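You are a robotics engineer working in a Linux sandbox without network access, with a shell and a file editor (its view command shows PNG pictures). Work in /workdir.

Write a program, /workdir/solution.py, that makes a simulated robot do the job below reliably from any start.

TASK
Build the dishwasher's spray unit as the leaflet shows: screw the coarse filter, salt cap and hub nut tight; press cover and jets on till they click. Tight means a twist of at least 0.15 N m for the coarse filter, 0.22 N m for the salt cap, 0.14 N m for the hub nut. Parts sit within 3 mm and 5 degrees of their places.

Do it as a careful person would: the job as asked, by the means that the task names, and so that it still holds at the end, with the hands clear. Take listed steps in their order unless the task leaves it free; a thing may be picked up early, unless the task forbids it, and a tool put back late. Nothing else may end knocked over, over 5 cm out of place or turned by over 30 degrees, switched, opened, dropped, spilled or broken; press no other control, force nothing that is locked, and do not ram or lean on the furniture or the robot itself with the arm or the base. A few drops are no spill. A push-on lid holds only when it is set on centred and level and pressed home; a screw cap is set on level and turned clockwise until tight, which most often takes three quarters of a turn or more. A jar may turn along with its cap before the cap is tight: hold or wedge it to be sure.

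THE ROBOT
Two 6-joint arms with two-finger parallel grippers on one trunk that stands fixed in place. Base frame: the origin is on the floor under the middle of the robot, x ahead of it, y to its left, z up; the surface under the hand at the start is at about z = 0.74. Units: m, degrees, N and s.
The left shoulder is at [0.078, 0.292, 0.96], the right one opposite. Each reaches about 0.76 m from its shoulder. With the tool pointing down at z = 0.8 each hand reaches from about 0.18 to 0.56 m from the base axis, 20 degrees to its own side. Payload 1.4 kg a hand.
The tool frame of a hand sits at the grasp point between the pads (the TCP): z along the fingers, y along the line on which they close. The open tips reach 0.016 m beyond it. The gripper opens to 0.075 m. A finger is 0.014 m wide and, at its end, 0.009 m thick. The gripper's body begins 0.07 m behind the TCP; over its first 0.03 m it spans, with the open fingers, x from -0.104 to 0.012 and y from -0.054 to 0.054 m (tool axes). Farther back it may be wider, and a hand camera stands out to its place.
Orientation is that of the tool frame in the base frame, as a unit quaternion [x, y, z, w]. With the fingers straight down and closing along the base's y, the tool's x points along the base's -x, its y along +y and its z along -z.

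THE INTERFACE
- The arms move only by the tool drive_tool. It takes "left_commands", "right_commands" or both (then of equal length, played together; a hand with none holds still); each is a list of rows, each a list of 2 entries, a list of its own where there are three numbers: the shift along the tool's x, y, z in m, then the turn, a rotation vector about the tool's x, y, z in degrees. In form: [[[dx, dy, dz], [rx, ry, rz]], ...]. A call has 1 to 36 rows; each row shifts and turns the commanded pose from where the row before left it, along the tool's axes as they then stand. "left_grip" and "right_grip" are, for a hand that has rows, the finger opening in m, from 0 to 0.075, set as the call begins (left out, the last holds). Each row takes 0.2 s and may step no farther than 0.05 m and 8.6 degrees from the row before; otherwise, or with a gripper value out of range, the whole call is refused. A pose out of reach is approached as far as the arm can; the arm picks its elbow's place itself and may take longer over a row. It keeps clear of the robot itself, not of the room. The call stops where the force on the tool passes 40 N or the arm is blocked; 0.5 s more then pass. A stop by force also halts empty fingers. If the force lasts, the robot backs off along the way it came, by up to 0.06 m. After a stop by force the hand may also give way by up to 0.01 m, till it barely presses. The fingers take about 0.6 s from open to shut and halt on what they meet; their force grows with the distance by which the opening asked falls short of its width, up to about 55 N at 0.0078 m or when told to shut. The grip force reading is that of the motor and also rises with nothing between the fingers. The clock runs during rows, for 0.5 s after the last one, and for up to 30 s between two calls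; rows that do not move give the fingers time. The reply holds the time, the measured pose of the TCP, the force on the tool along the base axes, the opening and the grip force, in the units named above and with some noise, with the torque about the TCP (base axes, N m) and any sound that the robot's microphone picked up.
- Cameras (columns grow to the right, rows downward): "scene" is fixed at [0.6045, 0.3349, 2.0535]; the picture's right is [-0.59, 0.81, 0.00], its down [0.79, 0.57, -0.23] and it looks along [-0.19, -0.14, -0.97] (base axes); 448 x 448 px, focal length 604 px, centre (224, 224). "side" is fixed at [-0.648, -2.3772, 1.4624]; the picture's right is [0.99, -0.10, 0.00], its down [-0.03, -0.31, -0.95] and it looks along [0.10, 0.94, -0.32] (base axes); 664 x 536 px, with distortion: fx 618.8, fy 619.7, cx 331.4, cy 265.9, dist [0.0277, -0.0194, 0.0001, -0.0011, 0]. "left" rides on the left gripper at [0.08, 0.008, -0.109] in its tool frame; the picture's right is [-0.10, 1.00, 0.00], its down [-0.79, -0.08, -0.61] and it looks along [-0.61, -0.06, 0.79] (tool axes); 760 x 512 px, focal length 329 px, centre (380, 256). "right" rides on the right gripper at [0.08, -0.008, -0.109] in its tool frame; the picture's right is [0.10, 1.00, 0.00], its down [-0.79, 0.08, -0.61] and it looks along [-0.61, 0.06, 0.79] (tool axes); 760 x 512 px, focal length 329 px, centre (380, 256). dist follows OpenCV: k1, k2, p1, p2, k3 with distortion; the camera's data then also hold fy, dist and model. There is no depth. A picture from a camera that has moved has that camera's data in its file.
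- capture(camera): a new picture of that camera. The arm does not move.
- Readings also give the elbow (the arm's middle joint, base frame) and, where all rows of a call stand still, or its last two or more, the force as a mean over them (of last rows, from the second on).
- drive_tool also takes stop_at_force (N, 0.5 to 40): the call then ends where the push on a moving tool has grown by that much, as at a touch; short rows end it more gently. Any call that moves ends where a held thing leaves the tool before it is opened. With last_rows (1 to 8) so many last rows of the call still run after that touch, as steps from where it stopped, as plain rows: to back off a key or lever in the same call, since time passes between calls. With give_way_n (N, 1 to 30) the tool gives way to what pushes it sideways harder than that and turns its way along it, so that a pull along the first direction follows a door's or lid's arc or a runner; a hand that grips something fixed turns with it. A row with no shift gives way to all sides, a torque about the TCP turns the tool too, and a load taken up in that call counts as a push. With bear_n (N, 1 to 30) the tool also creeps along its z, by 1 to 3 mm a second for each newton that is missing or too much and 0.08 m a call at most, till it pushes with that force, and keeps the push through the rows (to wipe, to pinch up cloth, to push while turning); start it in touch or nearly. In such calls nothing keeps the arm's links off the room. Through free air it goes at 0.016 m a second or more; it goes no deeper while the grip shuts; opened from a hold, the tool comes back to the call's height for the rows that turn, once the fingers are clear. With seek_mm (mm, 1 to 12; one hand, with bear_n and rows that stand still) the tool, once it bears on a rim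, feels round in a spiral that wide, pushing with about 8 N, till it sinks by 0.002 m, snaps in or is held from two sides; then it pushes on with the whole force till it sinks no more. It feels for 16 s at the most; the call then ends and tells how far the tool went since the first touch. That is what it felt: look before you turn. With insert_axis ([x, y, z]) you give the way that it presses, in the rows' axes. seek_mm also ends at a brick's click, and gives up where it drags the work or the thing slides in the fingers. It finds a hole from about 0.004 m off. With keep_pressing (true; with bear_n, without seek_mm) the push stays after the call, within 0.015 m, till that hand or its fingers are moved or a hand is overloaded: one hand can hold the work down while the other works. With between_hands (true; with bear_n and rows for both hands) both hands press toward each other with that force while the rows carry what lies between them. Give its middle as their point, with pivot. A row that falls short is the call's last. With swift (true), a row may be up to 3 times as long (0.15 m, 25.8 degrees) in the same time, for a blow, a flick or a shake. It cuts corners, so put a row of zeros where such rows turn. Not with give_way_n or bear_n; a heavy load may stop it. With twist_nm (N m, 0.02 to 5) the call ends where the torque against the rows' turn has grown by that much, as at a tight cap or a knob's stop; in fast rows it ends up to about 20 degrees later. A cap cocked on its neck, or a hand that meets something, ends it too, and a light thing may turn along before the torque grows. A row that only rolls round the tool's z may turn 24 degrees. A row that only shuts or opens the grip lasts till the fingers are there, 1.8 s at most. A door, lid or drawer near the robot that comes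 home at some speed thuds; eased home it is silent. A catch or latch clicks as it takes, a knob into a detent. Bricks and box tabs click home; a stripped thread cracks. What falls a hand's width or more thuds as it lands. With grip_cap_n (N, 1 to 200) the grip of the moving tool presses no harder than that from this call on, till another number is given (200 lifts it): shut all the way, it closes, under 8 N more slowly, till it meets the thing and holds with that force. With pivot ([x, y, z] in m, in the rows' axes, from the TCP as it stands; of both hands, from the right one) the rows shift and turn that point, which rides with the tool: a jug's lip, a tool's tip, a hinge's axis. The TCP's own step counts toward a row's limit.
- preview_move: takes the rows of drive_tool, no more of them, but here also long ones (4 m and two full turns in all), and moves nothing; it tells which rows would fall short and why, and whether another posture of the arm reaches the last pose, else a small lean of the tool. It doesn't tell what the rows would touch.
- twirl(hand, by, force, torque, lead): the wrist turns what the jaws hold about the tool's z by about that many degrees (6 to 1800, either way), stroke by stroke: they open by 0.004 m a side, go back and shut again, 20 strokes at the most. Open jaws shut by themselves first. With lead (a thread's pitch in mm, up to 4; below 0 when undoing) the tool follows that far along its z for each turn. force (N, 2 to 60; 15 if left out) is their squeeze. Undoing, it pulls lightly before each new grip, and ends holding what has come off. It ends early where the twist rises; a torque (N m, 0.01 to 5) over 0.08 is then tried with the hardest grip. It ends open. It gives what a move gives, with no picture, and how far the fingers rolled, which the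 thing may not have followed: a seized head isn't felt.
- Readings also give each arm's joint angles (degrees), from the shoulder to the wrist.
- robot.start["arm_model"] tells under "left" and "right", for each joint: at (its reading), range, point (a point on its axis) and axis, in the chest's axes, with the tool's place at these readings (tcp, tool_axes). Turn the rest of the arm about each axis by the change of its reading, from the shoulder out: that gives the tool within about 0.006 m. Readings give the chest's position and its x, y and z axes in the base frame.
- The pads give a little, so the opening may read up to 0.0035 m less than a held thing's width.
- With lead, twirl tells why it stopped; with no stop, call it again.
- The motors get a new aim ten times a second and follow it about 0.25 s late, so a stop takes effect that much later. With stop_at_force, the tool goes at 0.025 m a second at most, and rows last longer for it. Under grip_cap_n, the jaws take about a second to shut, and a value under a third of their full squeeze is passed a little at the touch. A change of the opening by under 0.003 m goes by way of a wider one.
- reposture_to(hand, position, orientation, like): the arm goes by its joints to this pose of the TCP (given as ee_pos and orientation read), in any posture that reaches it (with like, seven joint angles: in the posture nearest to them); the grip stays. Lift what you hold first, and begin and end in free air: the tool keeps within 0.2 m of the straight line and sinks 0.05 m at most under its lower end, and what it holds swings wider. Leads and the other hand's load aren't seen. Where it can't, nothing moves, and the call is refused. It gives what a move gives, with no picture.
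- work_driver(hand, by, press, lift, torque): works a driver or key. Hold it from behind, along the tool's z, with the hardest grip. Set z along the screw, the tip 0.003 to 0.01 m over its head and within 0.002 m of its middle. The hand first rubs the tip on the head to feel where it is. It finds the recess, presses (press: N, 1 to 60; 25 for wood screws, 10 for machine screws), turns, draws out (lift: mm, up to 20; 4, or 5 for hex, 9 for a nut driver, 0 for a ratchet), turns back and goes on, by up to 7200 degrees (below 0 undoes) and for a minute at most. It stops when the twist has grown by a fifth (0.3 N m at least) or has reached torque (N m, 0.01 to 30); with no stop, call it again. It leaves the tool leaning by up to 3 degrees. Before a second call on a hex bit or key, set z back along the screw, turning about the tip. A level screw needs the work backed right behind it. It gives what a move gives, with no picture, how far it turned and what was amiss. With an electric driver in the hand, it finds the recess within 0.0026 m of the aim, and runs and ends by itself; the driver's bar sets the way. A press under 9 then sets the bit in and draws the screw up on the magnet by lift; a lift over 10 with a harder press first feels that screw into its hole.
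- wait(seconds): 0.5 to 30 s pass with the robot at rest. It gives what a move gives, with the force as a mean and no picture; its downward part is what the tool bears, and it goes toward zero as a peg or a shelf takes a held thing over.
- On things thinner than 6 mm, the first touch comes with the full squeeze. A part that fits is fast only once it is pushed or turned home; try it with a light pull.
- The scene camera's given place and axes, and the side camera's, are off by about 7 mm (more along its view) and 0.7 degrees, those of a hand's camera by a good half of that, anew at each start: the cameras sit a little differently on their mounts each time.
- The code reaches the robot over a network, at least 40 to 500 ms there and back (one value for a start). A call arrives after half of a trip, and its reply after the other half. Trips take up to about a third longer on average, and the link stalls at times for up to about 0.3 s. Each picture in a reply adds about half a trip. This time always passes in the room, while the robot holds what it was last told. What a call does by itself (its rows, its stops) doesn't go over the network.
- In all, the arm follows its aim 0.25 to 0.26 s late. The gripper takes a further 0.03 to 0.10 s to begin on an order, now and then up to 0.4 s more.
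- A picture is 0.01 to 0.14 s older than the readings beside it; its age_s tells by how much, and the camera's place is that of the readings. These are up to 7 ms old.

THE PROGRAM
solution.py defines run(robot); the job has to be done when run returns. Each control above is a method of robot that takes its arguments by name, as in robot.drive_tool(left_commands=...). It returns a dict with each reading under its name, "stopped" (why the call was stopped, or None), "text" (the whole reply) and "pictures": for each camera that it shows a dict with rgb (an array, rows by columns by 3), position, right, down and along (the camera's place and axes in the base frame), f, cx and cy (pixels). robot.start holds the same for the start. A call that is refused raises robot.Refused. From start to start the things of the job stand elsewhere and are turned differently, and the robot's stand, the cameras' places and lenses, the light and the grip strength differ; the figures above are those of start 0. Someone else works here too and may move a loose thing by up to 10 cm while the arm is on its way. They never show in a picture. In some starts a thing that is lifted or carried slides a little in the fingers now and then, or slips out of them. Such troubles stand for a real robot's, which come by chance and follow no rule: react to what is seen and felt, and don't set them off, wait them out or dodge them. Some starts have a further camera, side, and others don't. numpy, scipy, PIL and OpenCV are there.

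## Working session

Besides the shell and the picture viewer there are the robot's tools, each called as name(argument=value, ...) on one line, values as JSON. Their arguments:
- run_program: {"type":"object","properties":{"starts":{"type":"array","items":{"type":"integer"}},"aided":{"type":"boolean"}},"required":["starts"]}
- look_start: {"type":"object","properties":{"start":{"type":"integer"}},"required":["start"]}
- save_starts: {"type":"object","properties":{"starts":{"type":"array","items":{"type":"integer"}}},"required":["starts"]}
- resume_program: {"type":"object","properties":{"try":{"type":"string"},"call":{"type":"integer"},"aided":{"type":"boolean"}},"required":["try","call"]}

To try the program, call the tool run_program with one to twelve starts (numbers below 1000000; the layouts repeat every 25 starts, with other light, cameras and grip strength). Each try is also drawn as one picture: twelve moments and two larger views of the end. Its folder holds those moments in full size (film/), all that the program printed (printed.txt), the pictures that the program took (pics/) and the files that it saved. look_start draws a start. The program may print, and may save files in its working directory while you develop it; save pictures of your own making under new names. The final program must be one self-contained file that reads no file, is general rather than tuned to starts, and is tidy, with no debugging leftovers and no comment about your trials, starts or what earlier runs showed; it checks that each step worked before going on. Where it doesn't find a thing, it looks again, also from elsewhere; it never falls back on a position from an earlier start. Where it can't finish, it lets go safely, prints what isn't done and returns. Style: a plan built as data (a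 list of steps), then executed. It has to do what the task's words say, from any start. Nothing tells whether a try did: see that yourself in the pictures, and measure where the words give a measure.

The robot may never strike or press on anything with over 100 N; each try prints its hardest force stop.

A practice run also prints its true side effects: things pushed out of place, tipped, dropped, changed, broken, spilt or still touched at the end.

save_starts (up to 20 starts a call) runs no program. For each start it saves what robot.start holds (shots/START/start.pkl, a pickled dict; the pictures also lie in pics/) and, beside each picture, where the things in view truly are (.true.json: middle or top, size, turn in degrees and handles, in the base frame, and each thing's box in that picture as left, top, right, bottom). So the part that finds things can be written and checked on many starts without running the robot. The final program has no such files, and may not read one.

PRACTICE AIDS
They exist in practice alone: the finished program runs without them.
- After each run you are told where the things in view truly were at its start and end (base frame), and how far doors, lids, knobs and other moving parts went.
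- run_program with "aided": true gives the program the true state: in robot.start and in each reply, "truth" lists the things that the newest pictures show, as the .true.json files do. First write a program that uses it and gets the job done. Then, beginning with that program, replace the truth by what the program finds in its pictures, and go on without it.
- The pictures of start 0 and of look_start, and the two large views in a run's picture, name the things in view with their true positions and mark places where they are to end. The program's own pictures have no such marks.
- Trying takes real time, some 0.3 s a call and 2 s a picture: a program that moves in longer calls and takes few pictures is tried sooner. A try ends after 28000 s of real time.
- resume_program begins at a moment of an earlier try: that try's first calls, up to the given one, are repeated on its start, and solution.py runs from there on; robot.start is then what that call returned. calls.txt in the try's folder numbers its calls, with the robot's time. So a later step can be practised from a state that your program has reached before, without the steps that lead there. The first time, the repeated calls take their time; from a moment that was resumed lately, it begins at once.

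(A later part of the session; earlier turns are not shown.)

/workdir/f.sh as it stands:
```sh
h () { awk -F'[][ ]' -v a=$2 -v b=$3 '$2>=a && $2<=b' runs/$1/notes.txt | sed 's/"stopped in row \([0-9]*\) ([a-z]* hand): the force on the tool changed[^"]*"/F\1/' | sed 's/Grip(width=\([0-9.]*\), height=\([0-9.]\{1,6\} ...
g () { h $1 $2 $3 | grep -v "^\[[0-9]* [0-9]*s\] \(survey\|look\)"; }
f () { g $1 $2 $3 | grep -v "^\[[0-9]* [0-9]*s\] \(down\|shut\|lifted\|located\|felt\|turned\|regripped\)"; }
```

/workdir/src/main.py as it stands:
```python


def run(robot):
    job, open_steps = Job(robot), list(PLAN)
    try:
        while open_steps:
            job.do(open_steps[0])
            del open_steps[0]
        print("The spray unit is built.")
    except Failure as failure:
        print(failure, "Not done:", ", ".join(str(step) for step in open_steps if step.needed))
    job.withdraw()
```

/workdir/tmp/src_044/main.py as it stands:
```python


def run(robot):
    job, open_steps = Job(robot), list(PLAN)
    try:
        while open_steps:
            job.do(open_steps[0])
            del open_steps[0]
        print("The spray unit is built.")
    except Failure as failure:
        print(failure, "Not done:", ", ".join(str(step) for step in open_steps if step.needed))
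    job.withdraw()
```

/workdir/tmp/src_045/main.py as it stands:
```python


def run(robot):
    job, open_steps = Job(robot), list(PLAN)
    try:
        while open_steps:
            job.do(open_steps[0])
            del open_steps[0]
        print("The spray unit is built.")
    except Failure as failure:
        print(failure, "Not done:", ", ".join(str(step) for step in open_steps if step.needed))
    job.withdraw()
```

```bash
cd /workdir; . f.sh; echo 210; h 045_start210 575 612; echo; h 045_start210 45 75; echo 195; h 045_start195 25 55; echo 175; h 045_start175 610 725 | grep -v "look\|base\|approach\|felt"
```

```text
210
[579 1163s] down [ 0.6  0.   0.3 -0.2  0.  -0.1]
[580 1164s] shut 0.032 32.6 [ 0.1 -0.4  0.5  0.1  0.1 -0.2]
[581 1166s] lifted 0.032 [0. 0. 0.] []
[585 1177s] look right tub 0.84 73 [ 0.1  0.1  1.3 -1.  -0.5 -0.2]
[585 1177s] in hand 0.84 31 / 0.82 31 [ 0.8 -0.1  0.5  0.   0.  -0. ] [ 0.6 -0.   1.2 -0.   1.2 -0. ]
[585 1177s] base 0.83 73 [-0.4  0.3  0.8 -0.6 -0.2 -0.2]
[596 1187s] presented [ 0.6  1.  16.5  0.1 -0.2 -0.1]
[597 1190s] lowered 8 [F8] [-0.5 -0.9 10.3 -0.3 -0.4  0.1] [-1.1, -4.2, -1.3]
[599 1195s] STOP stopped in row 13 (right hand): the force on the tool passed its limit at 40 N (the readings are from after the stop); the commanded pose is now the measured 
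[599 1195s] turned 74 True [3.5 2.6 9.6] [2.6, 3.8, 2.8] [0.03, -0.07, -0.09] []
[600 1196s] turned 75 True [4.1 1.8 9.7] [3.6, 6.0, 3.3] [-0.03, 0.06, 0.02] []
[601 1197s] turned 77 True [3.9 0.9 9.2] [-1.7, -2.0, -1.0] [-0.12, -0.05, 0.05] []
[602 1198s] turned 79 True [3.9 1.1 9.2] [-3.0, -4.5, -0.8] [-0.01, 0.04, 0.04] []
[603 1199s] turned 81 False [4.  0.8 9.2] [-2.6, -2.9, -2.1] [-0.05, -0.12, 0.07] []
[604 1204s] turned 194 False [ 2.3 -4.   8.3] [-2.3, -2.5, 0.8] [0.43, -0.5, 0.09] []
[609 1216s] regripped 0.0318 [ 0.  -0.6 10.6  0.4  0.  -0.6]
[610 1228s] turned 389 False [ 0.4 -1.3  9.2] [2.0, 1.9, 1.4] [-0.13, -0.02, 0.05] []

[45 117s] look left tub 1.00 15 [ 0.6  0.   0.1 -0.   0.   0.1]
[45 117s] survey left ['orange jet']
[48 124s] look left tub 0.88 70 [ 2.5 11.5  5.9  1.2  0.3 -0.5]
[48 124s] survey left ['orange jet']
[51 133s] look left tub 0.88 72 [ 0.4 -0.2 -0.1 -0.3 -0.5 -0.6]
[51 133s] survey left []
[51 133s] ===== drain valve 5.7 right w0.018 h0.014 (0, 0) r0 tilt 10 0 [ -26.6 -326.1    0.    -0.    -0.    36. ] [-36.  40.  44.]
[56 148s] look right tub 0.00 0 [0. 0. 0. 0. 0. 0.]
[56 148s] located drain valve [ 0.8  2.2 -0.   0.   0.   0. ]
[63 157s] down [ 0.1  0.2 -0.1 -0.2 -0.  -0.1]
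[64 159s] shut 0.0 2.3 [ 0.1  0.3  0.  -0.2 -0.   0.2]
[65 160s] FAILURE lay drain valve the fingers did not close on it 
[66 162s] ===== drain valve 5.8 right w0.018 h0.014 (0, 0) r0 tilt 10 0 [ -25.8 -323.9   -0.    -0.    -0.    60. ] [-36.  40.  44.]
[69 166s] look right tub 0.00 0 [0. 0. 0. 0. 0. 0.]
[69 166s] FAILURE lay drain valve it is not where it was 
[73 182s] look right tub 0.91 77 [-0.2  0.1 -0.7  0.1 -0.2 -0.1]
[73 182s] survey right []
[73 182s] ===== drain valve 10.0 right w0.018 h0.014 (0, 0) r0 tilt 14 0 [-107.7 -367.7    0.    -0.     0.    30. ] [ -70. -180.    0.]
195
[27 90s] look right tub 0.00 0 [0. 0. 0. 0. 0. 0.]
[27 90s] survey right []
[27 90s] ===== drain valve 4.8 left w0.018 h0.014 (0, 0) r0 tilt 0 0 [131.   92.7   0.    0.    0.   84. ] [-36.  40.  44.]
[31 104s] look left tub 0.99 66 [ 0.6 -2.9  0.4 -0.3 -0.  -0.1]
[31 104s] located drain valve [ 0.3 -3.7 -0.   0.   0.   0. ]
[41 118s] down [-0.1 -0.1  0.7  0.2 -0.2 -0. ]
[42 120s] shut 0.0001 45.6 [ 0.3 -0.1 -0.3  0.2 -0.   0.3]
[43 121s] FAILURE lay drain valve the fingers did not close on it 
[44 124s] ===== drain valve 5.6 left w0.018 h0.014 (0, 0) r0 tilt 0 0 [131.3  89.   -0.    0.    0.   60. ] [-36.  40.  44.]
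[48 129s] look left tub 1.00 45 [ 1.1 -2.  -0.3  0.   0.1 -0. ]
[48 129s] FAILURE lay drain valve it is not where it was 
[53 145s] look left tub 0.93 28 [-3.2 -0.1 -1.4  0.1 -0.2  0. ]
[53 145s] survey left []
[53 145s] ===== drain valve 4.8 left w0.018 h0.014 (0, 0) r0 tilt 0 0 [121.7 182.6   0.   -0.   -0.   60. ] [-36.  40.  44.]
175
[612 1259s] mounted 1.00 66 [ 0.1 -0.2  0.4 -0.1 -0.1 -0. ]
[615 1267s] align -0.3887417312389516
[615 1267s] pair 3.4 0 right
[615 1267s] ===== orange jet 2.3 left w0.016 h0.004 (0, 0) r0 tilt 0 0 [-84.1 218.1   0.    0.    0.   30. ] [  1. 130. 120.]
[619 1275s] FAILURE press orange jet it is not where it was 
[620 1279s] ===== orange jet 15.2 left w0.016 h0.001 (0.0010000000000000009, 0) r0 tilt 21 0 [ -83.7  218.4    0.    -0.    -0.  -138.4] [ 11. 260.   0.]
[623 1297s] located orange jet [-0.7 -0.1 -0.  -0.   0.  -0.9]
[626 1303s] down [ 0.2  0.2  1.  -0.1  0.2 -0.2]
[627 1304s] shut 0.015 33.0 [ 0.6 -0.2  1.   0.1  0.2  0.1]
[628 1307s] lifted 0.0149 [0. 0. 0.] []
[631 1312s] in hand 0.56 18 / 1.00 34 [ 0.1 -0.  -0.  -0.  -0.2 -0. ] [-1.5 -0.1  2.4  0.  -4.5 -0.2]
[633 1316s] aside [F7] [-1.   0.2 -2.3 -0.2  0.4  0.1]
[636 1320s] ===== orange jet 5.3 left w0.016 h0.001 (0.0010000000000000009, 0) r0 tilt 46 0 [ 10.4 260.2  -0.    0.    0.  162.2] [-118. -262.    7.]
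[639 1328s] FAILURE press orange jet it is not where it was 
[640 1331s] ===== orange jet 6.9 left w0.016 h0.001 (0.0010000000000000009, 0) r0 tilt 26 0 [ 13.1 258.2   0.   -0.   -0.  -17.7] [ -89. -347.    7.]
[643 1348s] located orange jet [-4.3  0.9 -0.  -0.  -0.  -1. ]
[649 1358s] down [-0.  -0.4  1.2 -0.3 -0.  -0.2]
[650 1359s] shut 0.0148 32.2 [-0.5  0.6  0.6 -0.4  0.  -0.4]
[651 1361s] lifted 0.0148 [0. 0. 0.] []
[656 1374s] in hand 1.00 41 / 1.00 41 [ 2.1  0.2  0.4  0.  -0.9  0.1] [ 1.9  0.3  0.3  0.1 -2.3 -0.1]
[658 1379s] aside [F6] [ 3.4 -3.7  0.7 -1.2 -0.8 -0.1]
[664 1391s] examined orange jet 0 [ -87.2 -342.9    0.     0.     0.   -72. ]
[664 1391s] pair 3.4 0 right
[664 1391s] ===== orange jet 2.7 left w0.016 h0.004 (0, 0) r0 tilt 0 0 [ -87.2 -342.9    0.     0.    -0.    36. ] [  1. 130. 120.]
[668 1396s] located orange jet [ 1.   0.4 -0.   0.   0.   0. ]
[676 1407s] down [ 0.3  0.5 -0.4 -0.1 -0.1  0. ]
[677 1409s] shut 0.0149 31.9 [ 1.3  0.3 -0.7  0.3 -0.1  0. ]
[678 1411s] lifted 0.0149 [0. 0. 0.] []
[694 1440s] down [ 0.4  0.2 -1.  -0.1  0.   0. ]
[695 1442s] shut 0.0279 31.6 [-0.3 -0.4 -0.8 -0.1  0.1 -0.1]
[698 1445s] in hand 1.00 28 / 1.00 28 [-0.  -0.   0.4 -0.  -0.3  0. ] [-0.8 -0.   1.4 -0.3 -1.8 -0. ]
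[704 1451s] presented [-0.3  0.   7.3  0.1  0.1 -0.1]
[705 1454s] lowered 8 [F8] [ 1.2  0.6 -0.1  0.  -0.6  0.2] [2.0, 0.7, -1.0]
[706 1456s] pressed 15 ['heard: snap', F10] [0.8, 0.4, 0.2]
[715 1467s] mounted 1.00 70 [ 0.4 -0.  -0.8  0.3  0.2  0. ]
[715 1467s] pair 1.4 0 left
[715 1467s] ===== orange jet 9.4 right w0.016 h0.004 (0, 0) r0 tilt 21 0 [  20.7 -136.5    0.     0.    -0.   -54. ] [ -91. -340.    0.]
[720 1484s] FAILURE press orange jet it is not where it was 
[724 1494s] survey right ['orange jet']
```

```bash
cd /workdir; . f.sh; echo 181; f 045_start181 225 470 | grep -v "approach\|base"; echo 204; h 045_start204 235 345 | grep -v "look"
```

```text
181
[232 413s] in hand 0.81 88 / 0.81 87 [-0.1 -0.  -0.3  0.2 -0.3  0.1] [-1.8 -0.4  0.1  0.7 -2.1  0.2]
[234 417s] aside [F5] [-1.2  0.8  0.5  0.1  0.1 -0.2]
[237 421s] ===== coarse filter 4.1 left w0.012 h0.0475 (0, 0) r0 tilt 0 195 [ -72.1 -239.2    0.     0.     0.    35.8] [ 0. 95. 48.]
[251 448s] STOP stopped in row 18 (left hand): the held thing left the tool; the commanded pose is now the measured one
[251 448s] FAILURE screw coarse filter the left hand was stopped on its way: stopped in row 18 (left hand): the held thing left the tool; the commanded pose is now the measure
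[256 455s] ===== coarse filter 2.4 right Grip(width=0.056, height=np.float64(0.020007236482002685), yaws=(0, 180), xy=(0.014012293172693226, 0), mounts=True, risk=0, roll=0, s
[270 492s] in hand 0.78 43 / 0.93 50 [-0.1  0.2  1.7  0.1 -2.8  0. ] [-2.2  0.1  0.4  0.1 -6.   0.2]
[272 496s] aside [F6] [ 0.1  0.6  0.5  0.4 -0.3 -0.1]
[278 504s] examined coarse filter 0 [ 130.3 -184.4    0.     0.    -0.    51.2]
[278 504s] ===== coarse filter 6.9 right w0.012 h0.0475 (0, 0) r0 tilt 0 0 [ 130.3 -184.4    0.     0.    -0.    51.2] [ -91. -240.    0.]
[296 539s] in hand 0.84 83 / 0.83 82 [-0.7  0.1 -0.6  0.  -0.2 -0.2] [-0.6  0.1 -0.7  0.  -0.2 -0.3]
[298 542s] aside [F6] [ 0.3 -1.8  0.1 -0.2  0.   0.4]
[301 546s] ===== coarse filter 12.0 left w0.012 h0.0475 (0, 0) r0 tilt 0 195 [ -90.6 -241.8    0.     0.     0.    36.4] [ 0. 95. 48.]
[312 572s] STOP stopped in row 9 (left hand): the held thing left the tool; the commanded pose is now the measured one
[312 572s] FAILURE screw coarse filter the left hand was stopped on its way: stopped in row 9 (left hand): the held thing left the tool; the commanded pose is now the measured
[315 578s] ===== coarse filter 2.2 right Grip(width=0.056, height=np.float64(0.020007236482002685), yaws=(0, 180), xy=(0.014012293172693226, 0), mounts=True, risk=0, roll=0, s
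[337 626s] in hand 0.14 13 / 0.22 20 [ 4.9  0.3  0.4  0.1 -0.7  0.5] [ 6.   0.3  9.1  0.3  6.7 -1.6]
[339 630s] aside [F7] [-9.1 -3.8 18.4 -0.6  1.7 -0. ]
[340 632s] aside [F10] [-1.8 -1.  11.1 -0.   0.6 -0. ]
[341 635s] aside [F10] [-2.9 -2.9 11.3 -0.5  0.7 -0. ]
[344 638s] ===== coarse filter 1.5 right Grip(width=0.056, height=np.float64(0.020007236482002685), yaws=(0, 180), xy=(0.014012293172693226, 0), mounts=True, risk=0, roll=0, s
[348 645s] FAILURE screw coarse filter it is not where it was 
[366 701s] ===== coarse filter 2.0 right Grip(width=0.056, height=np.float64(0.020007236482002685), yaws=(0, 180), xy=(0.014012293172693226, 0), mounts=True, risk=0, roll=0, s
[379 729s] in hand 0.65 56 / 0.65 56 [-0.   0.1  0.9  0.   0.8  0.3] [-0.2  0.1  1.2  0.1  0.8  0.1]
[381 733s] aside [F6] [-0.4 -1.3 -0.9 -0.1  0.3  0.1]
[384 737s] ===== coarse filter 9.5 right Grip(width=0.056, height=np.float64(0.020007236482002685), yaws=(0, 180), xy=(0.014012293172693226, 0), mounts=True, risk=0, roll=0, s
[387 742s] FAILURE screw coarse filter it is not where it was 
[391 755s] ===== coarse filter 5.9 right Grip(width=0.056, height=np.float64(0.020007236482002685), yaws=(0, 180), xy=(0.014012293172693226, 0), mounts=True, risk=0, roll=0, s
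[411 786s] in hand 0.61 48 / 0.64 51 [-1.3  0.2  1.   0.  -1.5 -0.4] [-1.9  0.2  1.9  0.2 -2.1 -0.5]
[413 790s] aside [F8] [ 2.8  2.9 -0.5  0.6 -1.   0. ]
[416 794s] ===== coarse filter 1.6 right Grip(width=0.056, height=np.float64(0.020007236482002685), yaws=(0, 180), xy=(0.014012293172693226, 0), mounts=True, risk=0, roll=0, s
[429 816s] in hand 0.70 52 / 0.69 50 [-0.3  0.   0.3  0.  -0.2  0. ] [-0.6  0.   0.3  0.  -1.2 -0. ]
[431 820s] aside [F8] [ 0.4 -0.4 -1.  -0.2 -0.4 -0.1]
[438 830s] examined coarse filter 0 [  74.8 -331.4    0.     0.    -0.  -105.8]
[438 830s] ===== coarse filter 9.2 right w0.012 h0.0475 (0, 0) r0 tilt 0 0 [  74.8 -331.4    0.     0.    -0.  -105.8] [  89. -160.    0.]
[441 839s] FAILURE screw coarse filter it is not where it was 
[442 848s] ===== coarse filter 8.9 right w0.012 h0.0475 (0, 0) r0 tilt 0 0 [  73.5 -329.7    0.     0.    -0.   123.8] [  89. -160.    0.]
[461 882s] in hand 0.91 91 / 0.90 90 [-0.2  0.2 -0.3 -0.  -1.2 -0.2] [-0.2  0.2 -0.4 -0.  -1.3 -0.4]
[463 886s] aside [F5] [ 0.9 -1.2  0.8 -0.4 -0.2 -0.1]
[466 890s] ===== coarse filter 6.1 left w0.012 h0.0475 (0, 0) r0 tilt 0 195 [  90.  -161.2    0.    -0.    -0.  -162.1] [ 0. 95. 48.]
204
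[235 481s] lifted 0.0541 [0. 0. 0.] []
[238 488s] in hand 0.93 87 / 0.95 88 [-0.2  0.   0.3 -0.1 -0.3 -0. ] [-0.3  0.1  0.4 -0.2 -0.3 -0. ]
[239 493s] rake True [-109.7  -15.8   69.     0.     0.     0. ] [-0.5  0.5 -0.3  0.1 -0.1 -0.1] [0.0, 0.2, -0.4]
[240 497s] rake True [-109.7  -15.8   24.     0.     0.     0. ] [ 0.2 -0.1  0.1  0.  -0.1  0.1] [0.5, -0.9, 0.1]
[243 500s] rake True [-109.7  -15.8    9.     0.     0.     0. ] [ 0.7 -0.1 -0.8  0.  -0.1  0. ] [-0.8, 0.1, -0.8]
[244 501s] rake True [-109.7  -15.8    9.     0.     0.     0. ] [-0.8  0.3 -0.3  0.1  0.2  0. ] [1.2, -0.8, -0.8]
[245 503s] rake True [-109.7  -36.8    9.     0.     0.     0. ] [ 0.5  0.4  0.5  0.   0.1 -0.1] [-1.0, 2.4, 0.0]
[246 508s] rake True [-109.7  -57.8    9.     0.     0.    12. ] [ 0.1 -0.5 -0.1 -0.2 -0.1 -0.2] [-0.3, 1.0, 0.7]
[248 510s] rake True [-109.7  -78.8    9.     0.     0.    12. ] [-0.2  1.   0.4  0.5  0.2 -0. ] [-1.1, 1.7, 0.8]
[251 514s] rake True [-109.7  -99.8    9.     0.     0.    12. ] [-0.1 -0.  -1.  -0.   0.2  0.3] [0.1, -1.1, -0.4]
[252 516s] rake True [-109.7 -120.8    9.     0.     0.    12. ] [ 0.3  0.4  1.6 -0.3 -0.5  0.1] [-0.5, 2.1, -0.2]
[253 518s] rake True [-101.4 -135.2    9.     0.     0.    12. ] [ 0.   0.5 -1.2  0.1  0.3 -0.3] [-0.7, 2.2, 0.5]
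[255 522s] approach False [-4.8 -0.4 -1.   0.   0.6 -0.1] [-1.1, 0.6, -0.5]
[257 524s] rake False [ -93.1 -149.7    9.     0.     0.    12. ] [ 8.5 -3.8  1.7 -1.1 -1.1  0.3] [-0.8, 2.6, -0.5]
[257 524s] FAILURE make room on the bench the cup is held up 
[261 536s] in hand 0.95 88 / 0.95 88 [-0.1  0.1  0.1 -0.1 -0.1 -0. ] [-0.1  0.1  0.2 -0.1 -0.1 -0. ]
[263 540s] aside [F6] [-1.1 -1.3 -0.1 -0.4  0.  -0. ]
[267 547s] ===== fine filter 7.9 left w0.056 h0.057 (0, 0) r0 tilt 0 0 [  8.1 258.7   0.    0.    0.   18. ] [[-110.  -16.  119.]
[270 560s] located fine filter [-0.   1.1 -0.   0.   0.   0. ]
[281 572s] down [-0.3 -0.3 -0.5 -0.  -0.1  0. ]
[282 574s] shut 0.0545 31.1 [-0.3 -0.2 -0.5 -0.  -0.1  0. ]
[283 576s] lifted 0.0545 [0. 0. 0.] []
[286 583s] in hand 0.97 90 / 0.97 90 [ 0.2 -0.1  0.2 -0.1 -0.3 -0. ] [ 0.2 -0.1  0.3 -0.1 -0.3 -0. ]
[289 589s] rake True [-109.7  -15.8   69.     0.     0.     0. ] [ 0.5  0.1 -1.   0.1 -0.   0.1] [0.7, -0.3, -0.2]
[290 592s] rake True [-109.7  -15.8   24.     0.     0.     0. ] [-0.1  0.2 -1.2  0.2  0.1  0.1] [0.2, -0.3, 0.0]
[291 594s] rake True [-109.7  -15.8    9.     0.     0.     0. ] [-0.6 -0.6  0.6  0.  -0.  -0. ] [-0.6, 0.0, 0.1]
[294 597s] rake True [-109.7  -15.8    9.     0.     0.     0. ] [-0.5  0.2 -0.9 -0.1  0.  -0.5] [-0.6, 2.0, 0.0]
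[296 600s] rake True [-109.7  -36.8    9.     0.     0.     0. ] [0.7 0.8 0.3 0.1 0.2 0.2] [-0.2, 1.7, -0.4]
[297 604s] rake True [-109.7  -57.8    9.     0.     0.    12. ] [-0.1 -0.1 -0.3 -0.   0.1 -0.3] [-1.1, 1.2, -1.3]
[299 607s] rake True [-109.7  -78.8    9.     0.     0.    12. ] [-0.6  0.1  0.5  0.3  0.2  0. ] [-0.7, 1.0, 0.8]
[301 610s] rake True [-109.7  -99.8    9.     0.     0.    12. ] [ 0.3  0.3 -1.5  0.1  0.   0.1] [-1.8, 3.0, -0.1]
[303 613s] rake True [-109.7 -120.8    9.     0.     0.    12. ] [-0.8 -0.5 -0.2 -0.2 -0.  -0.1] [-0.9, 1.6, 0.7]
[304 615s] rake True [-101.4 -135.2    9.     0.     0.    12. ] [0.9 0.3 1.7 0.2 0.  0. ] [-0.9, 1.9, -0.5]
[305 617s] rake True [ -93.1 -149.7    9.     0.     0.    12. ] [-0.5  0.4  0.9 -0.1  0.  -0.1] [-0.2, 1.0, -0.5]
[306 618s] rake True [ -84.7 -164.1    9.     0.     0.    12. ] [ 0.3 -0.6 -0.9  0.3  0.1  0. ] [-2.2, 4.2, -0.7]
[311 631s] in hand 0.94 87 / 0.94 87 [ 0.1  0.   0.  -0.   0.  -0. ] [ 0.   0.1  0.  -0.1  0.  -0. ]
[313 635s] aside [F7] [-2.9 -1.9  0.2 -0.3  0.4 -0.1]
[320 646s] examined white jet 0 False
[323 657s] survey left ['white jet']
[328 668s] survey left []
[328 668s] FAILURE make room on the bench it has not come along with the cup 
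[328 668s] ===== fine filter 3.0 left w0.056 h0.057 (0, 0) r0 tilt 0 0 [  6.3 258.1   0.    0.    0.  -18.1] [ 0. 95. 23.]
[331 681s] located fine filter [ 0.3  0.8 -0.   0.   0.   0. ]
[343 694s] down [ 0.6  0.3  0.3 -0.2 -0.1  0.2]
[344 696s] shut 0.0542 31.2 [ 0.5 -0.1  0.4 -0.2 -0.1  0.2]
[345 698s] lifted 0.0542 [0. 0. 0.] []
```

```bash
cd /workdir && ls && wc -l src/* && cat fin.py && cat mk.sh && cat src/HEAD*
```

```text
__pycache__
an1.py
an10.py
an11.py
an12.py
an13.py
an14.py
an15.py
an16.py
an17.py
an18.py
an19.py
an2.py
an20.py
an21.py
an22.py
an23.py
an24.py
an25.py
an26.py
an27.py
an28.py
an29.py
an3.py
an30.py
an31.py
an32.py
an33.py
an34.py
an35.py
an36.py
an37.py
an38.py
an39.py
an4.py
an40.py
an41.py
an42.py
an43.py
an44.py
an45.py
an46.py
an47.py
an48.py
an49.py
an5.py
an50.py
an51.py
an52.py
an53.py
an54.py
an55.py
an56.py
an57.py
an58.py
an6.py
an60.py
an61.py
an62.py
an63.py
an64.py
an65.py
an66.py
an67.py
an68.py
an69.py
an7.py
an70.py
an71.py
an72.py
an73.py
an74.py
an75.py
an8.py
an9.py
ba0.py
ba1.py
base.py
cal0.py
dev.py
ed.py
exp1.py
exp10.py
exp11.py
exp12.py
exp13.py
exp14.py
exp15.py
exp16.py
exp17.py
exp18.py
exp19.py
exp2.py
exp3.py
exp4.py
exp5.py
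exp6.py
exp7.py
exp8.py
exp9.py
f.sh
fin.py
grip0.py
grip1.py
hgt.py
ins.py
kin.py
last.py
lint.py
mk.sh
mont.py
mv.py
nt.sh
old
ov.py
pics
pos.py
refine.py
runs
shape_old.py
shots
sn.py
solution.py
src
start0
stat1.py
stat2.py
stiff0.py
t_arm.py
t_tub.py
tmp
truth.py
vt.py
wp.py
wpa.sh
zoom.py
     6 src/HEAD
     1 src/ORDER
   290 src/arm.py
    51 src/devhooks.py
    81 src/geom.py
   138 src/job.py
    12 src/main.py
    75 src/models.py
   468 src/mount.py
   190 src/parts.py
   152 src/planner.py
   120 src/shape.py
   380 src/skills.py
   294 src/vision.py
    95 src/world.py
  2353 total
"""final build: src without the development notes"""
import re,sys
head=open('src/HEAD').read()
s=''.join(open(f'src/{m}.py').read() for m in open('src/ORDER').read().split()+['main'])
s=''.join(l for l in s.splitlines(True) if not re.match(r'\s*(note|snap)\(|\s*if more or stopped: note\(',l))
assert not re.search(r'\b(note|snap|mm|said)\(',s)
open(sys.argv[1] if len(sys.argv)>1 else 'solution.py','w').write(head+s); compile(head+s,'s','exec')
#!/bin/bash
# mk.sh [tail.py] : development build
cd /workdir; (for m in $(cat src/ORDER) devhooks; do cat src/$m.py; done; cat src/main.py; echo; echo "_run = run
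def run(robot): _run(Counting(robot, robot.start))"; for f in "$@"; do cat $f; done) > solution.py; python3 solution.py
"""Builds the dishwasher's spray unit by working through PLAN.

Everything is found by fitting edge models to the hand cameras' pictures. The same pictures, with the
tub as a target, calibrate both arms. Each part is looked at before it is gripped, in the hand, and in
its place; a press has to click and a screw has to pass its twist. After a mishap the step is tried again.
"""
```

```bash
cd /workdir && cat src/mount.py
```

```text
# ---------------------------------------------------------------- the plan

@dataclass(frozen=True)
class Step:
    """A part goes on a base, at a point of it. The heights are those of the part's foot in the base's frame."""
    action: str          # lay, press or screw a part; else the name of a method of the job
    part: str = ""
    xy: tuple = (0, 0)
    clear: float = 0.0   # above this nothing is in its way
    entry: float = 0.0   # here it meets the close fit
    seat: float = 0.0    # here it is home
    slack: float = 0.0   # it is surely in the fit when it is no higher than this over its seat
    yaws: tuple = ()
    torque: float = 0.0
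    pitch: float = 0.0
    base: str = "tub"
    needed: bool = True  # False if the job can go on without it

    def __str__(self):
        return f"{self.action.replace('_', ' ')} {self.part or self.base}"


PLAN = [
    Step("look_over", base="the bench"),
    Step("lay", "drain valve", DRAIN, FLOOR, FLOOR, 0.041, 0.006),
    Step("press", "pump cover", DRAIN, 0.063, 0.063, 0.055, 0.004),
    Step("lay", "mesh plate", (0, 0.050), POST_TOP, SHOULDER, DECK, 0.0035, yaws=(-90,)),
    Step("make_room", base="on the bench", needed=False),
    Step("lay", "fine filter", SUMP, 0.079, 0.079, 0.020, 0.012),
    Step("screw", "coarse filter", SUMP, 0.086, 0.086, 0.0455, 0.007, torque=0.15, pitch=0.004),
    Step("lay", "salt seal", NECK, NECK_TOP, NECK_TOP, DECK, 0.012),
    Step("screw", "salt cap", NECK, NECK_TOP, NECK_TOP, 0.080, 0.011, torque=0.22, pitch=0.003),
    Step("lay", "bearing washer", (0, 0), POST_TOP, POST_TOP, SHOULDER, 0.010),
    Step("lay", "spray arm", (0, 0), POST_TOP, POST_TOP, 0.104, 0.008, yaws=(90, -90)),
    Step("screw", "hub nut", (0, 0), POST_TOP, POST_TOP, 0.120, 0.013, torque=0.14, pitch=0.002),
    Step("align", base="spray arm"),
    *(Step("press", jet, (end * peg, 0), PEG_TOP, PEG_TOP, BLADE_TOP, 0.003, base="spray arm")
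      for jet, peg, ends in zip(("orange jet", "white jet"), PEGS, ((1, -1), (-1, 1))) for end in ends),
    Step("align", base="spray arm"),
    Step("check", base="spray arm"),
    Step("align", base="spray arm")]   # putting a jet back turns the spray arm again
MOUNTS = [step for step in PLAN if step.part]
LAST_MOUNT = {step.part: step for step in MOUNTS}


# ---------------------------------------------------------------- mounting

PATIENCE = 8   # mishaps in one step


class Job(Hands):
    """Carries out the steps of the plan."""

    def __init__(self, robot):
        super().__init__(robot)
        self.placed = {}   # the part that sits in each step's fit

    def base(self, step):
        """The shape and pose of what a step's part goes on."""
        if step.base == "tub":
            return TUB, pose()
        earlier = next(other for other in MOUNTS if other.part == step.base)
        return KINDS[step.base].shape, self.placed[earlier].pose if earlier in self.placed else self.seats(earlier)[0]

    def seats(self, step):
        turns = pose(rotation=turn(Z, np.array(step.yaws, float))) if step.yaws else YAWS
        return self.base(step)[1] @ pose((*step.xy, step.seat)) @ turns

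    def around(self, step, *parts):
        """The things that will stand around some parts when this step has come."""
        earlier = [other for other in MOUNTS[:MOUNTS.index(step)] if other.part != step.part and other not in self.placed]
        gone = [other for before in earlier for other in self.scene.named(before.part)]
        return self.scene.things(*parts, *gone) + [(KINDS[other.part].shape, self.seats(other)[0]) for other in earlier]

    def mounts(self, step, part, seats=None, helper=NO_CARRY):
        """The ways in which a hand can hold a part to mount it, the best first; the helper is what the other hand does meanwhile."""
        seats, things = shifted(self.seats(step) if seats is None else seats, 0.003 * Z), self.around(step, part)
        things += [(HAND, helper.source @ helper.hold)] if helper.arm else []
        swings = (0,) if not step.pitch else (195,) if part.kind.period else (195, 150, 110, 70)
        carries = holds([arm for arm in self.arms if arm is not helper.arm], [grip for grip in part.kind.grips if grip.mounts],
                        (0, 10, 20) if step.pitch else (0, 10, -10, 20, 34, 43), swings, 1 / 55)
        return cheapest(carries, lambda carry: leaving(carry, part, seats, step.clear - step.seat + 0.012, things), 40)

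    def steadying(self, step, arm):
        """The best way for a hand to hold the spray arm at the end opposite a step's peg."""
        grips = [Grip(width, 0.003, ACROSS, (-np.sign(step.xy[0]) * x, 0), risk=risk, spare=0.018) for x, width, risk in ((0.13, 0.027, 0), (0.105, 0.0315, 2))]
        things = self.scene.things(self.scene.blade) + [(Shape(tubes=[(*self.seats(step)[0, :2, 3], 0, 0.09, 0.19, 0.5)]), pose())]
        return (cheapest(holds([arm], grips, TILTS), lambda carry: taking(carry, self.scene.blade, things)) or [NO_CARRY])[0]

    def pair(self, step, part):
        """The spray arm spins and rocks under a jet unless it is held. Turns it to where one hand can do that, and returns how."""
        now, least, best = heading(self.scene.blade.pose), NEVER, (0, NO_CARRY)
        for change, arm in product((0, 180, 90, -90, 45, -45, 135, -135), self.arms):
            if least > 14 * bool(change):
                self.spin(now + change)
                helper = self.steadying(step, arm)
                cost = 8 * bool(change) + helper.cost + (self.mounts(step, part, helper=helper) or [NO_CARRY])[0].cost
                least, best = (cost, (change, helper)) if cost < least else (least, best)
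        self.spin(now)
        note("pair", "%.1f" % least, best[0], best[1].arm and best[1].arm.hand)
        if best[0]:
            self.turn_blade(now + best[0], 360, 8)
        return best[1]

    def steady(self, step, arm):
        """Takes hold of the spray arm for a jet."""
        for _ in range(3):
            carry, before = self.steadying(step, arm), heading(self.scene.blade.pose)
            if carry.arm:
                self.hover(self.scene.blade, carry)
                seen = self.refit(self.picture(arm, self.look(arm)), step, self.obstacles(arm))
                if seen is not None and abs(wrap(heading(self.scene.blade.pose) - before)) < 6:
                    return self.close_on(self.scene.blade, seen, carry)
        raise Failure("the spray arm cannot be held")

    def spin(self, degrees):
        """Notes that the spray arm, with the jets on it, now points that way."""
        change = pose(rotation=turn(Z, degrees - heading(self.scene.blade.pose)))
        for step, part in self.placed.items():
            if "spray arm" in (step.part, step.base):
                part.pose = change @ part.pose

    def look_over(self, _):
        self.survey(self.scene.parts, self.calibrate())

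    def waiting(self):
        """The parts that are known to stand loose, in the order of their steps."""
        return (part for name in LAST_MOUNT for part in self.scene.named(name) if part.loose and part.pose is not None)

    def make_room(self, _):
        """Moves each part now that would be hard to take by the time of its step."""
        self.survey([part for part in self.scene.parts if part.loose])
        for part in self.waiting():
            self.stand_up(part)
        for part in self.waiting():
            then = ease_of(self.arms, part, self.around(LAST_MOUNT[part.kind.name], part))
            now = ease_of(self.arms, part, self.scene.things(part)) if then > 12 else then
            if not (now > 22 and self.draw_out(part)) and now < then - 4:
                self.set_aside(part)

    def set_aside(self, part, reserved=()):
        """Moves a part, if that can be done, to where it will be easy to take."""
        step, things = LAST_MOUNT[part.kind.name], self.scene.things(part)
        fetch = relay(part, fetches_of(self.arms, part, things), self.mounts(step, part), [*things, *reserved], self.around(step, part))
        if fetch.arm:
            self.pick(part, fetch)
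            self.lay_aside(fetch.arm, fetch.target)

    def draw_out(self, part):
        """Rakes a small part out of a narrow place, first clearing the way of its like if that helps. Returns whether it could."""
        cup, small = self.scene.named(CUP)[0], [other for other in self.waiting() if other.kind.radius < 0.02 and other.kind.face > 0.007]

        def uses(*gone):
            return rakings(self.arms, cup, part, self.scene.things(part, cup, *gone), self.around(LAST_MOUNT[part.kind.name], part, *gone))
        if part not in small or cup.pose is None:
            return False
        ways = uses()
        if not ways or ways[0].cost > 15:
            trail = [(cup.kind.shape, at) for way in uses(*small)[:1] for at in way.target]
            for other in small:
                if other is not part and gaps(other.pose[None], other.kind.spheres, trail, -1).min() < 0.015:
                    self.set_aside(other, trail)
            ways = uses()
        if ways:
            self.rake(cup, part, uses)
        return bool(ways)

    def refit(self, picture, step, others):
        """The pose of a step's base as this picture shows it, or None. Keeps track of the spray arm, which spins freely."""
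        shape, at = self.base(step)
        doubt, others = spread(1, (0.3, 0.3, 0.2 if shape is TUB else 2)), [thing for thing in others if thing[0] is not shape]
        fit = picture.fit(shape, at, doubt, others, reach=4)
        if shape is not TUB and not fit.good(0.75, 26):
            starts = at @ pose(rotation=turn(Z, np.arange(-90, 90, 1.5)))
            start = max(starts, key=lambda at: picture.sweep(shape, at, 3, others)[0] * min(len(picture.edges(shape, at, others)[0]), 80))
            fit = picture.fit(shape, start, doubt, others, reach=4)
        note("base %.2f %d" % (fit.share, fit.count), mm(fit.pose, at))
        if not fit.good(0.7, 40) and not fit.good(0.8, 26):
            return at if shape is TUB else None
        if shape is not TUB:
            self.spin(heading(fit.pose))
        return fit.pose

    def present(self, arm, step, spot, helper):
        """Brings the held part to just over a spot of its base, by what the camera shows of both. Returns its seat."""
        for _ in range(3):
            over = shifted(self.base(step)[1] @ spot, (step.clear - step.seat + 0.012) * Z)
            self.travel(arm, over @ arm.hold)
            if helper and not helper.part:
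                self.steady(step, helper)
            picture = self.check_hold(arm)
            base = self.refit(picture, step, self.obstacles(arm) + [(arm.part.kind.shape, arm.held)])
            if base is not None and np.linalg.norm((base @ spot - arm.held)[:2, 3]) < 0.012:
                break
        else:
            raise Failure("its place is not to be seen")
        snap("over", picture, [(arm.part.kind.shape, arm.held), (self.base(step)[0], base)], 1, (130, 30, 630, 380))
        seat = base @ spot
        for height, tolerance in (step.clear, 0.002), (step.entry, 0.0004):
            arm.approach(shifted(seat, (height - step.seat + 0.0025) * Z) @ arm.hold, 0.005, 8, tolerance)
        note("presented", mm(arm.held, seat))
        return seat

    def feel(self, arm, goal):
        """Bears lightly toward a pose a little way down, and circles till the hand sinks to it. Returns whether it has."""
        arm.go(goal, 0.003)
        for radius in 0.001, 0.0015, 0.002, 0.003, None:
            short = arm.tool[2, 3] - goal[2, 3]
            note("felt", radius, mm(arm.tool, goal), arm.force)
            if short < 0.0025 or not radius:
                return short < 0.0025
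            circle = turned(turn(Z, np.arange(0, 721, 45.0)), radius * X)
            arm.follow(arm.aim(shifted(goal, np.vstack([circle, 0 * X]) + short * Z)))

    def lower(self, arm, step, seat):
        """Lowers the held part into its fit. Returns whether it went in."""
        def gap():
            return arm.held[2, 3] - seat[2, 3]
        depth = step.entry - step.seat
        if depth > step.slack + 0.005 and not self.feel(arm, shifted(seat, (depth - 0.006) * Z) @ arm.hold):
            return False
        for force in 8, 12, 12, 12:
            before = gap()
            arm.push(max(before, 0), force)
            note("lowered", force, said(arm.reply), mm(arm.held, seat), arm.force)
            self.check_grip(arm)
            if gap() < (0.002 if step.action == "lay" else step.slack) or before - gap() < 0.001 and gap() < step.slack:
                return True
            if before - gap() < 0.001 and not self.feel(arm, shifted(seat, (gap() - 0.006) * Z) @ arm.hold):
                break
        return gap() < step.slack

    def press(self, arm):
        """Presses the held part on till it clicks."""
        for force in 15, 20, 25, 30:
            if not clicked(arm.sounds):
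                arm.push(0.004, force)
                note("pressed", force, said(arm.reply), arm.force)
        return clicked(arm.sounds)

    def stroke(self, arm, degrees, pace, bear=0.0, **options):
        """Turns the held part clockwise, with the command that much lower. Returns how far, and whether it was stopped."""
        before, angles = heading(arm.tool), np.linspace(0, degrees, int(abs(degrees) / pace) + 2)[1:]
        tools = pose(arm.held[:3, 3], turn(Z, -angles)) @ pose(-arm.held[:3, 3]) @ arm.tool
        stopped = arm.follow(arm.aim(shifted(tools, -np.minimum(0.002 * np.arange(1, len(angles) + 1), bear)[:, None] * Z)), **options)
        self.check_grip(arm)
        return (before - heading(arm.tool) + 20) % 360 - 20, bool(stopped)

    def regrip(self, arm, degrees, foot):
        """Lets go of a part on its thread and takes it again with the hand turned back."""
        arm.relax()
        held, lift = pose(foot, turn(Z, heading(arm.held))), 0.016 * bool(arm.part.kind.period) * Z
        arm.call([STILL], arm.grip.opening)
        ways = shifted(held, lift) @ pose(rotation=turn(Z, degrees * eased(degrees, 8)[:, 0])) @ arm.hold
        arm.go(shifted(held, lift) @ arm.hold, 0.008)
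        arm.follow(arm.aim(ways))
        if lift.any():
            arm.settle(ways[-1], 0.001, 4)
            arm.go(shifted(ways[-1], -lift), 0.005, stop_at_force=8)
        arm.settle(shifted(ways[-1], -lift), 0.001, 4)
        arm.call([STILL], 0)
        self.check_grip(arm)

    def screw(self, arm, step, seat, swing):
        """Runs the held part down its thread in long strokes, and goes on in small steps till the twist is well over the one asked."""
        period, rise = arm.part.kind.period, np.clip(arm.held[2, 3] - seat[2, 3], 0, step.slack)
        done, total, snug, twists = 0.0, 0.0, False, []
        arm.call([STILL], 0, grip_cap_n=200)
        for _ in range(150):
            if done > swing - 12:
                self.regrip(arm, period or done, seat[:3, 3] + max(0.001, rise - step.pitch * total / 360) * Z)
                done -= period or done
                note("regripped", arm.width, mm(arm.held, seat))
            if snug:
                went = self.stroke(arm, 2, 1.1)[0]
                twists.append(arm.twist)
                snug = len(twists) < 4 or max(twists[-2:]) > 0.13
            else:
                went, snug = self.stroke(arm, swing - done, 6, 0.005, twist_nm=0.12)
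                snug, twists = snug or arm.twist > 0.2, []
            done, total = done + went, total + went
            note("turned %.0f" % total, snug, mm(arm.held, seat)[:3], arm.force, arm.reply[arm.hand + "_moment"], arm.sounds)
            if len(twists) > 1 and min(twists[-2:]) > step.torque + 0.17:
                return
            if total > 360 * (step.slack / step.pitch + 1):
                break
        raise Failure("it does not get tight")

    def sighted(self, picture, step, part):
        """Where a picture shows a part that was put in its fit, or None."""
        seat = inverse(self.base(step)[1]) @ part.pose
        base = self.refit(picture, step, self.obstacles(self.busy))
        if base is None:
            return None
        doubt = spread((2, 2, 4 if step.pitch else 2), (1, 1, 3 * bool(part.kind.period)))
        fit = picture.fit(part.kind.shape, base @ seat, doubt, self.scene.things(part), reach=12 if step.pitch else 6)
        note("mounted %.2f %d" % (fit.share, fit.count), mm(fit.pose, base @ seat))
        snap("done", picture, [(part.kind.shape, fit.pose), (self.base(step)[0], base)], 1, (130, 30, 630, 380))
        return self.base(step)[1] @ inverse(base) @ fit.pose if fit.good(0.45) else None

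    def inspect(self, step):
        """Whether a step's part sits home, and where it is. If it shows from none of four sides, it is taken for lost."""
        part, last, all_round = self.placed[step], None, range(0, 360, 15)
        for arm, yaws, distance in (self.busy, (), 0), (self.busy, all_round, 0.13), (self.busy, range(-60, 61, 15), 0.1), (self.other(self.busy), all_round, 0.13):
            if yaws:
                view = self.facing(arm, part.pose[:3, 3], distance, yaws, part)
                if view is None:
                    continue
                self.travel(arm, view)
            found = self.sighted(self.picture(arm, self.look(arm)), step, part)
            if found is not None and found[2, 3] < part.pose[2, 3] + 0.004:
                return True, found
            last = last if found is None else found
        if last is None:
            part.pose, part.loose, part.upset = None, True, True
            del self.placed[step]
            raise Failure("it has not stayed in its place")
        return False, last

    def take(self, step):
        """Fetches a part for a step. Returns the carry, and the hand that is to help, if any."""
        parts = [part for part in self.scene.named(step.part) if part.loose]
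        self.survey(parts)
        parts = [part for part in parts if part.pose is not None]
        if not parts:
            raise Missing("it is nowhere to be seen")
        part = min(parts, key=lambda part: np.linalg.norm(part.pose[:3, 3] - self.seats(step)[0, :3, 3]))
        self.stand_up(part)
        helper = NO_CARRY if step.base == "tub" else self.pair(step, part)
        return self.fetch(part, lambda: self.mounts(step, part, helper=helper)), helper.arm

    def retake(self, step, found):
        """Grips a part again that was found partly in its fit. Returns the carry."""
        part = self.placed[step]
        seat, xy = part.pose, (part.pose if step.pitch else found)[:2, 3]
        carries = self.mounts(step, part, pose(seat[None, :3, 3], turn(Z, heading(found))) if part.kind.period else None)
        if not carries:
            raise Failure("no hand can take it again")
        part.pose = pose((*xy, found[2, 3]), carries[0].target[:3, :3])
        try:
            self.hover(part, carries[0])
            self.close_on(part, part.pose, carries[0])
        finally:
            part.pose = seat
        return carries[0]

    def insert(self, step, carry, helper=None):
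        """Lowers the held part into its fit, and presses it home if it is to click. Returns its seat."""
        arm, spot = carry.arm, inverse(self.base(step)[1]) @ shifted(carry.target, -0.003 * Z)
        for _ in range(3):
            depth = self.base(step)[1][2, 3] + step.clear - arm.held[2, 3]
            if depth > -0.01 and np.linalg.norm((self.base(step)[1] @ spot - arm.held)[:2, 3]) < 0.015:
                arm.go(shifted(arm.tool, (depth + 0.016) * Z), 0.005)
            seat = self.present(arm, step, spot, helper)
            arm.sounds.clear()
            if self.lower(arm, step, seat) and (step.action != "press" or self.press(arm)):
                self.placed[step], arm.part.pose = arm.part, pose(apply(self.base(step)[1], (*step.xy, step.seat)), turn(Z, heading(seat)))
                return seat
        arm.part.upset = True
        arm.part.shunned += (seat @ carry.hold,)
        raise Failure("it does not go home")

    def mount(self, step):
        """Puts a step's part in its place, or goes on with one that is partly there."""
        if step not in self.placed:
            carry, helper = self.take(step)
            seat = self.insert(step, carry, helper)
        else:
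            home, found = self.inspect(step)
            if home and not step.pitch:
                return
            carry, seat = self.retake(step, found), self.placed[step].pose
            if not step.pitch:
                self.placed.pop(step).pose = None
                self.insert(step, carry)
        try:
            if step.pitch:
                self.screw(carry.arm, step, seat, carry.swing)
        finally:
            if step.pitch:
                self.placed[step].pose[:3, :3] = turn(Z, heading(carry.arm.held))
            for arm in carry.arm, self.other(carry.arm):
                if arm.part:
                    self.release(arm)
        self.busy = carry.arm
        if not self.inspect(step)[0]:
            raise Failure("it does not sit home")

    def turn_blade(self, goal, period, tolerance):
        """Turns the spray arm on its post, by its hub, till it points that way."""
        blade = self.scene.blade
        for _ in range(8):
            before, things = heading(blade.pose), self.scene.things(blade)
            swing = np.clip(wrap(before - goal, period), -95, 95)
            carries = cheapest(holds(self.arms, blade.kind.grips[:1], (0, 10, 20), (swing,)), lambda carry: leaving(carry, blade, blade.pose[None], 0.05, things))
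            if not carries:
                break
            arm = carries[0].arm
            self.hover(blade, carries[0])
            if self.refit(self.picture(arm, self.look(arm)), PLAN[-1], self.scene.things()) is None:
                continue
            error = wrap(heading(blade.pose) - goal, period)
            note("align", error)
            if abs(error) < tolerance:
                return
            if abs(wrap(heading(blade.pose) - before)) < 10:
                swing += wrap(heading(blade.pose) - before)
                self.close_on(blade, blade.pose, carries[0])
                self.stroke(arm, swing, 3)
                arm.settle(pose(blade.pose[:3, 3], turn(Z, heading(blade.pose) - swing)) @ arm.hold, 0.0005, 4)
                self.spin(heading(arm.held))
                self.release(arm)
        raise Failure("the spray arm cannot be turned")

    def align(self, _):
        self.turn_blade(90, 180, 1.5)

    def check(self, step):
        """Looks again at all that was put on a base, and puts back what has come off since."""
        for earlier in reversed(MOUNTS):
            if earlier.base == step.base:
                self.mount(earlier)

    def recover(self, arm):
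        """Frees a hand after a mishap."""
        arm.relax()
        part = arm.part
        if part in self.placed.values():
            self.release(arm)
        elif part and arm.gripping:
            arm.go(shifted(arm.tool, 0.06 * Z), 0.008, stop_at_force=15)
            self.put_down(arm)
        elif part:
            part.pose, part.loose, part.upset, arm.part = None, True, True, None
        if arm.tool[2, 3] < 0.15:
            arm.go(arm.tool @ pose(-0.04 * Z), 0.01, stop_at_force=15)

    def do(self, step):
        """Carries out a step, and tries again after a mishap."""
        patience = PATIENCE
        while patience > 0:
            try:
                for arm in self.arms if patience < PATIENCE else ():
                    self.recover(arm)
                if patience == PATIENCE - 3:
                    self.look_afresh()
                return self.mount(step) if step.part else getattr(self, step.action)(step)
            except Exception as mishap:
                note("FAILURE", step, mishap, "" if isinstance(mishap, Failure) else __import__("traceback").format_exc())
                print(f"Mishap at '{step}': {mishap}.")
                patience -= 3 if isinstance(mishap, Missing) else 1
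        if step.needed:
            raise Failure(f"Gave up at '{step}'.")

    def withdraw(self):
        """Sets down whatever the hands still hold and takes them clear of the work."""
        for action, arm in product((self.recover, lambda arm: self.park(arm, -35)), self.arms):
            try:
                action(arm)
            except Exception as mishap:
                print(f"The {arm.hand} hand could not withdraw: {mishap}.")


def clicked(sounds):
    """Whether the last thing heard of a catch was that it took."""
    return [sound for sound in sounds if sound in ("snap", "click", "pop")][-1:] in (["snap"], ["click"])
```

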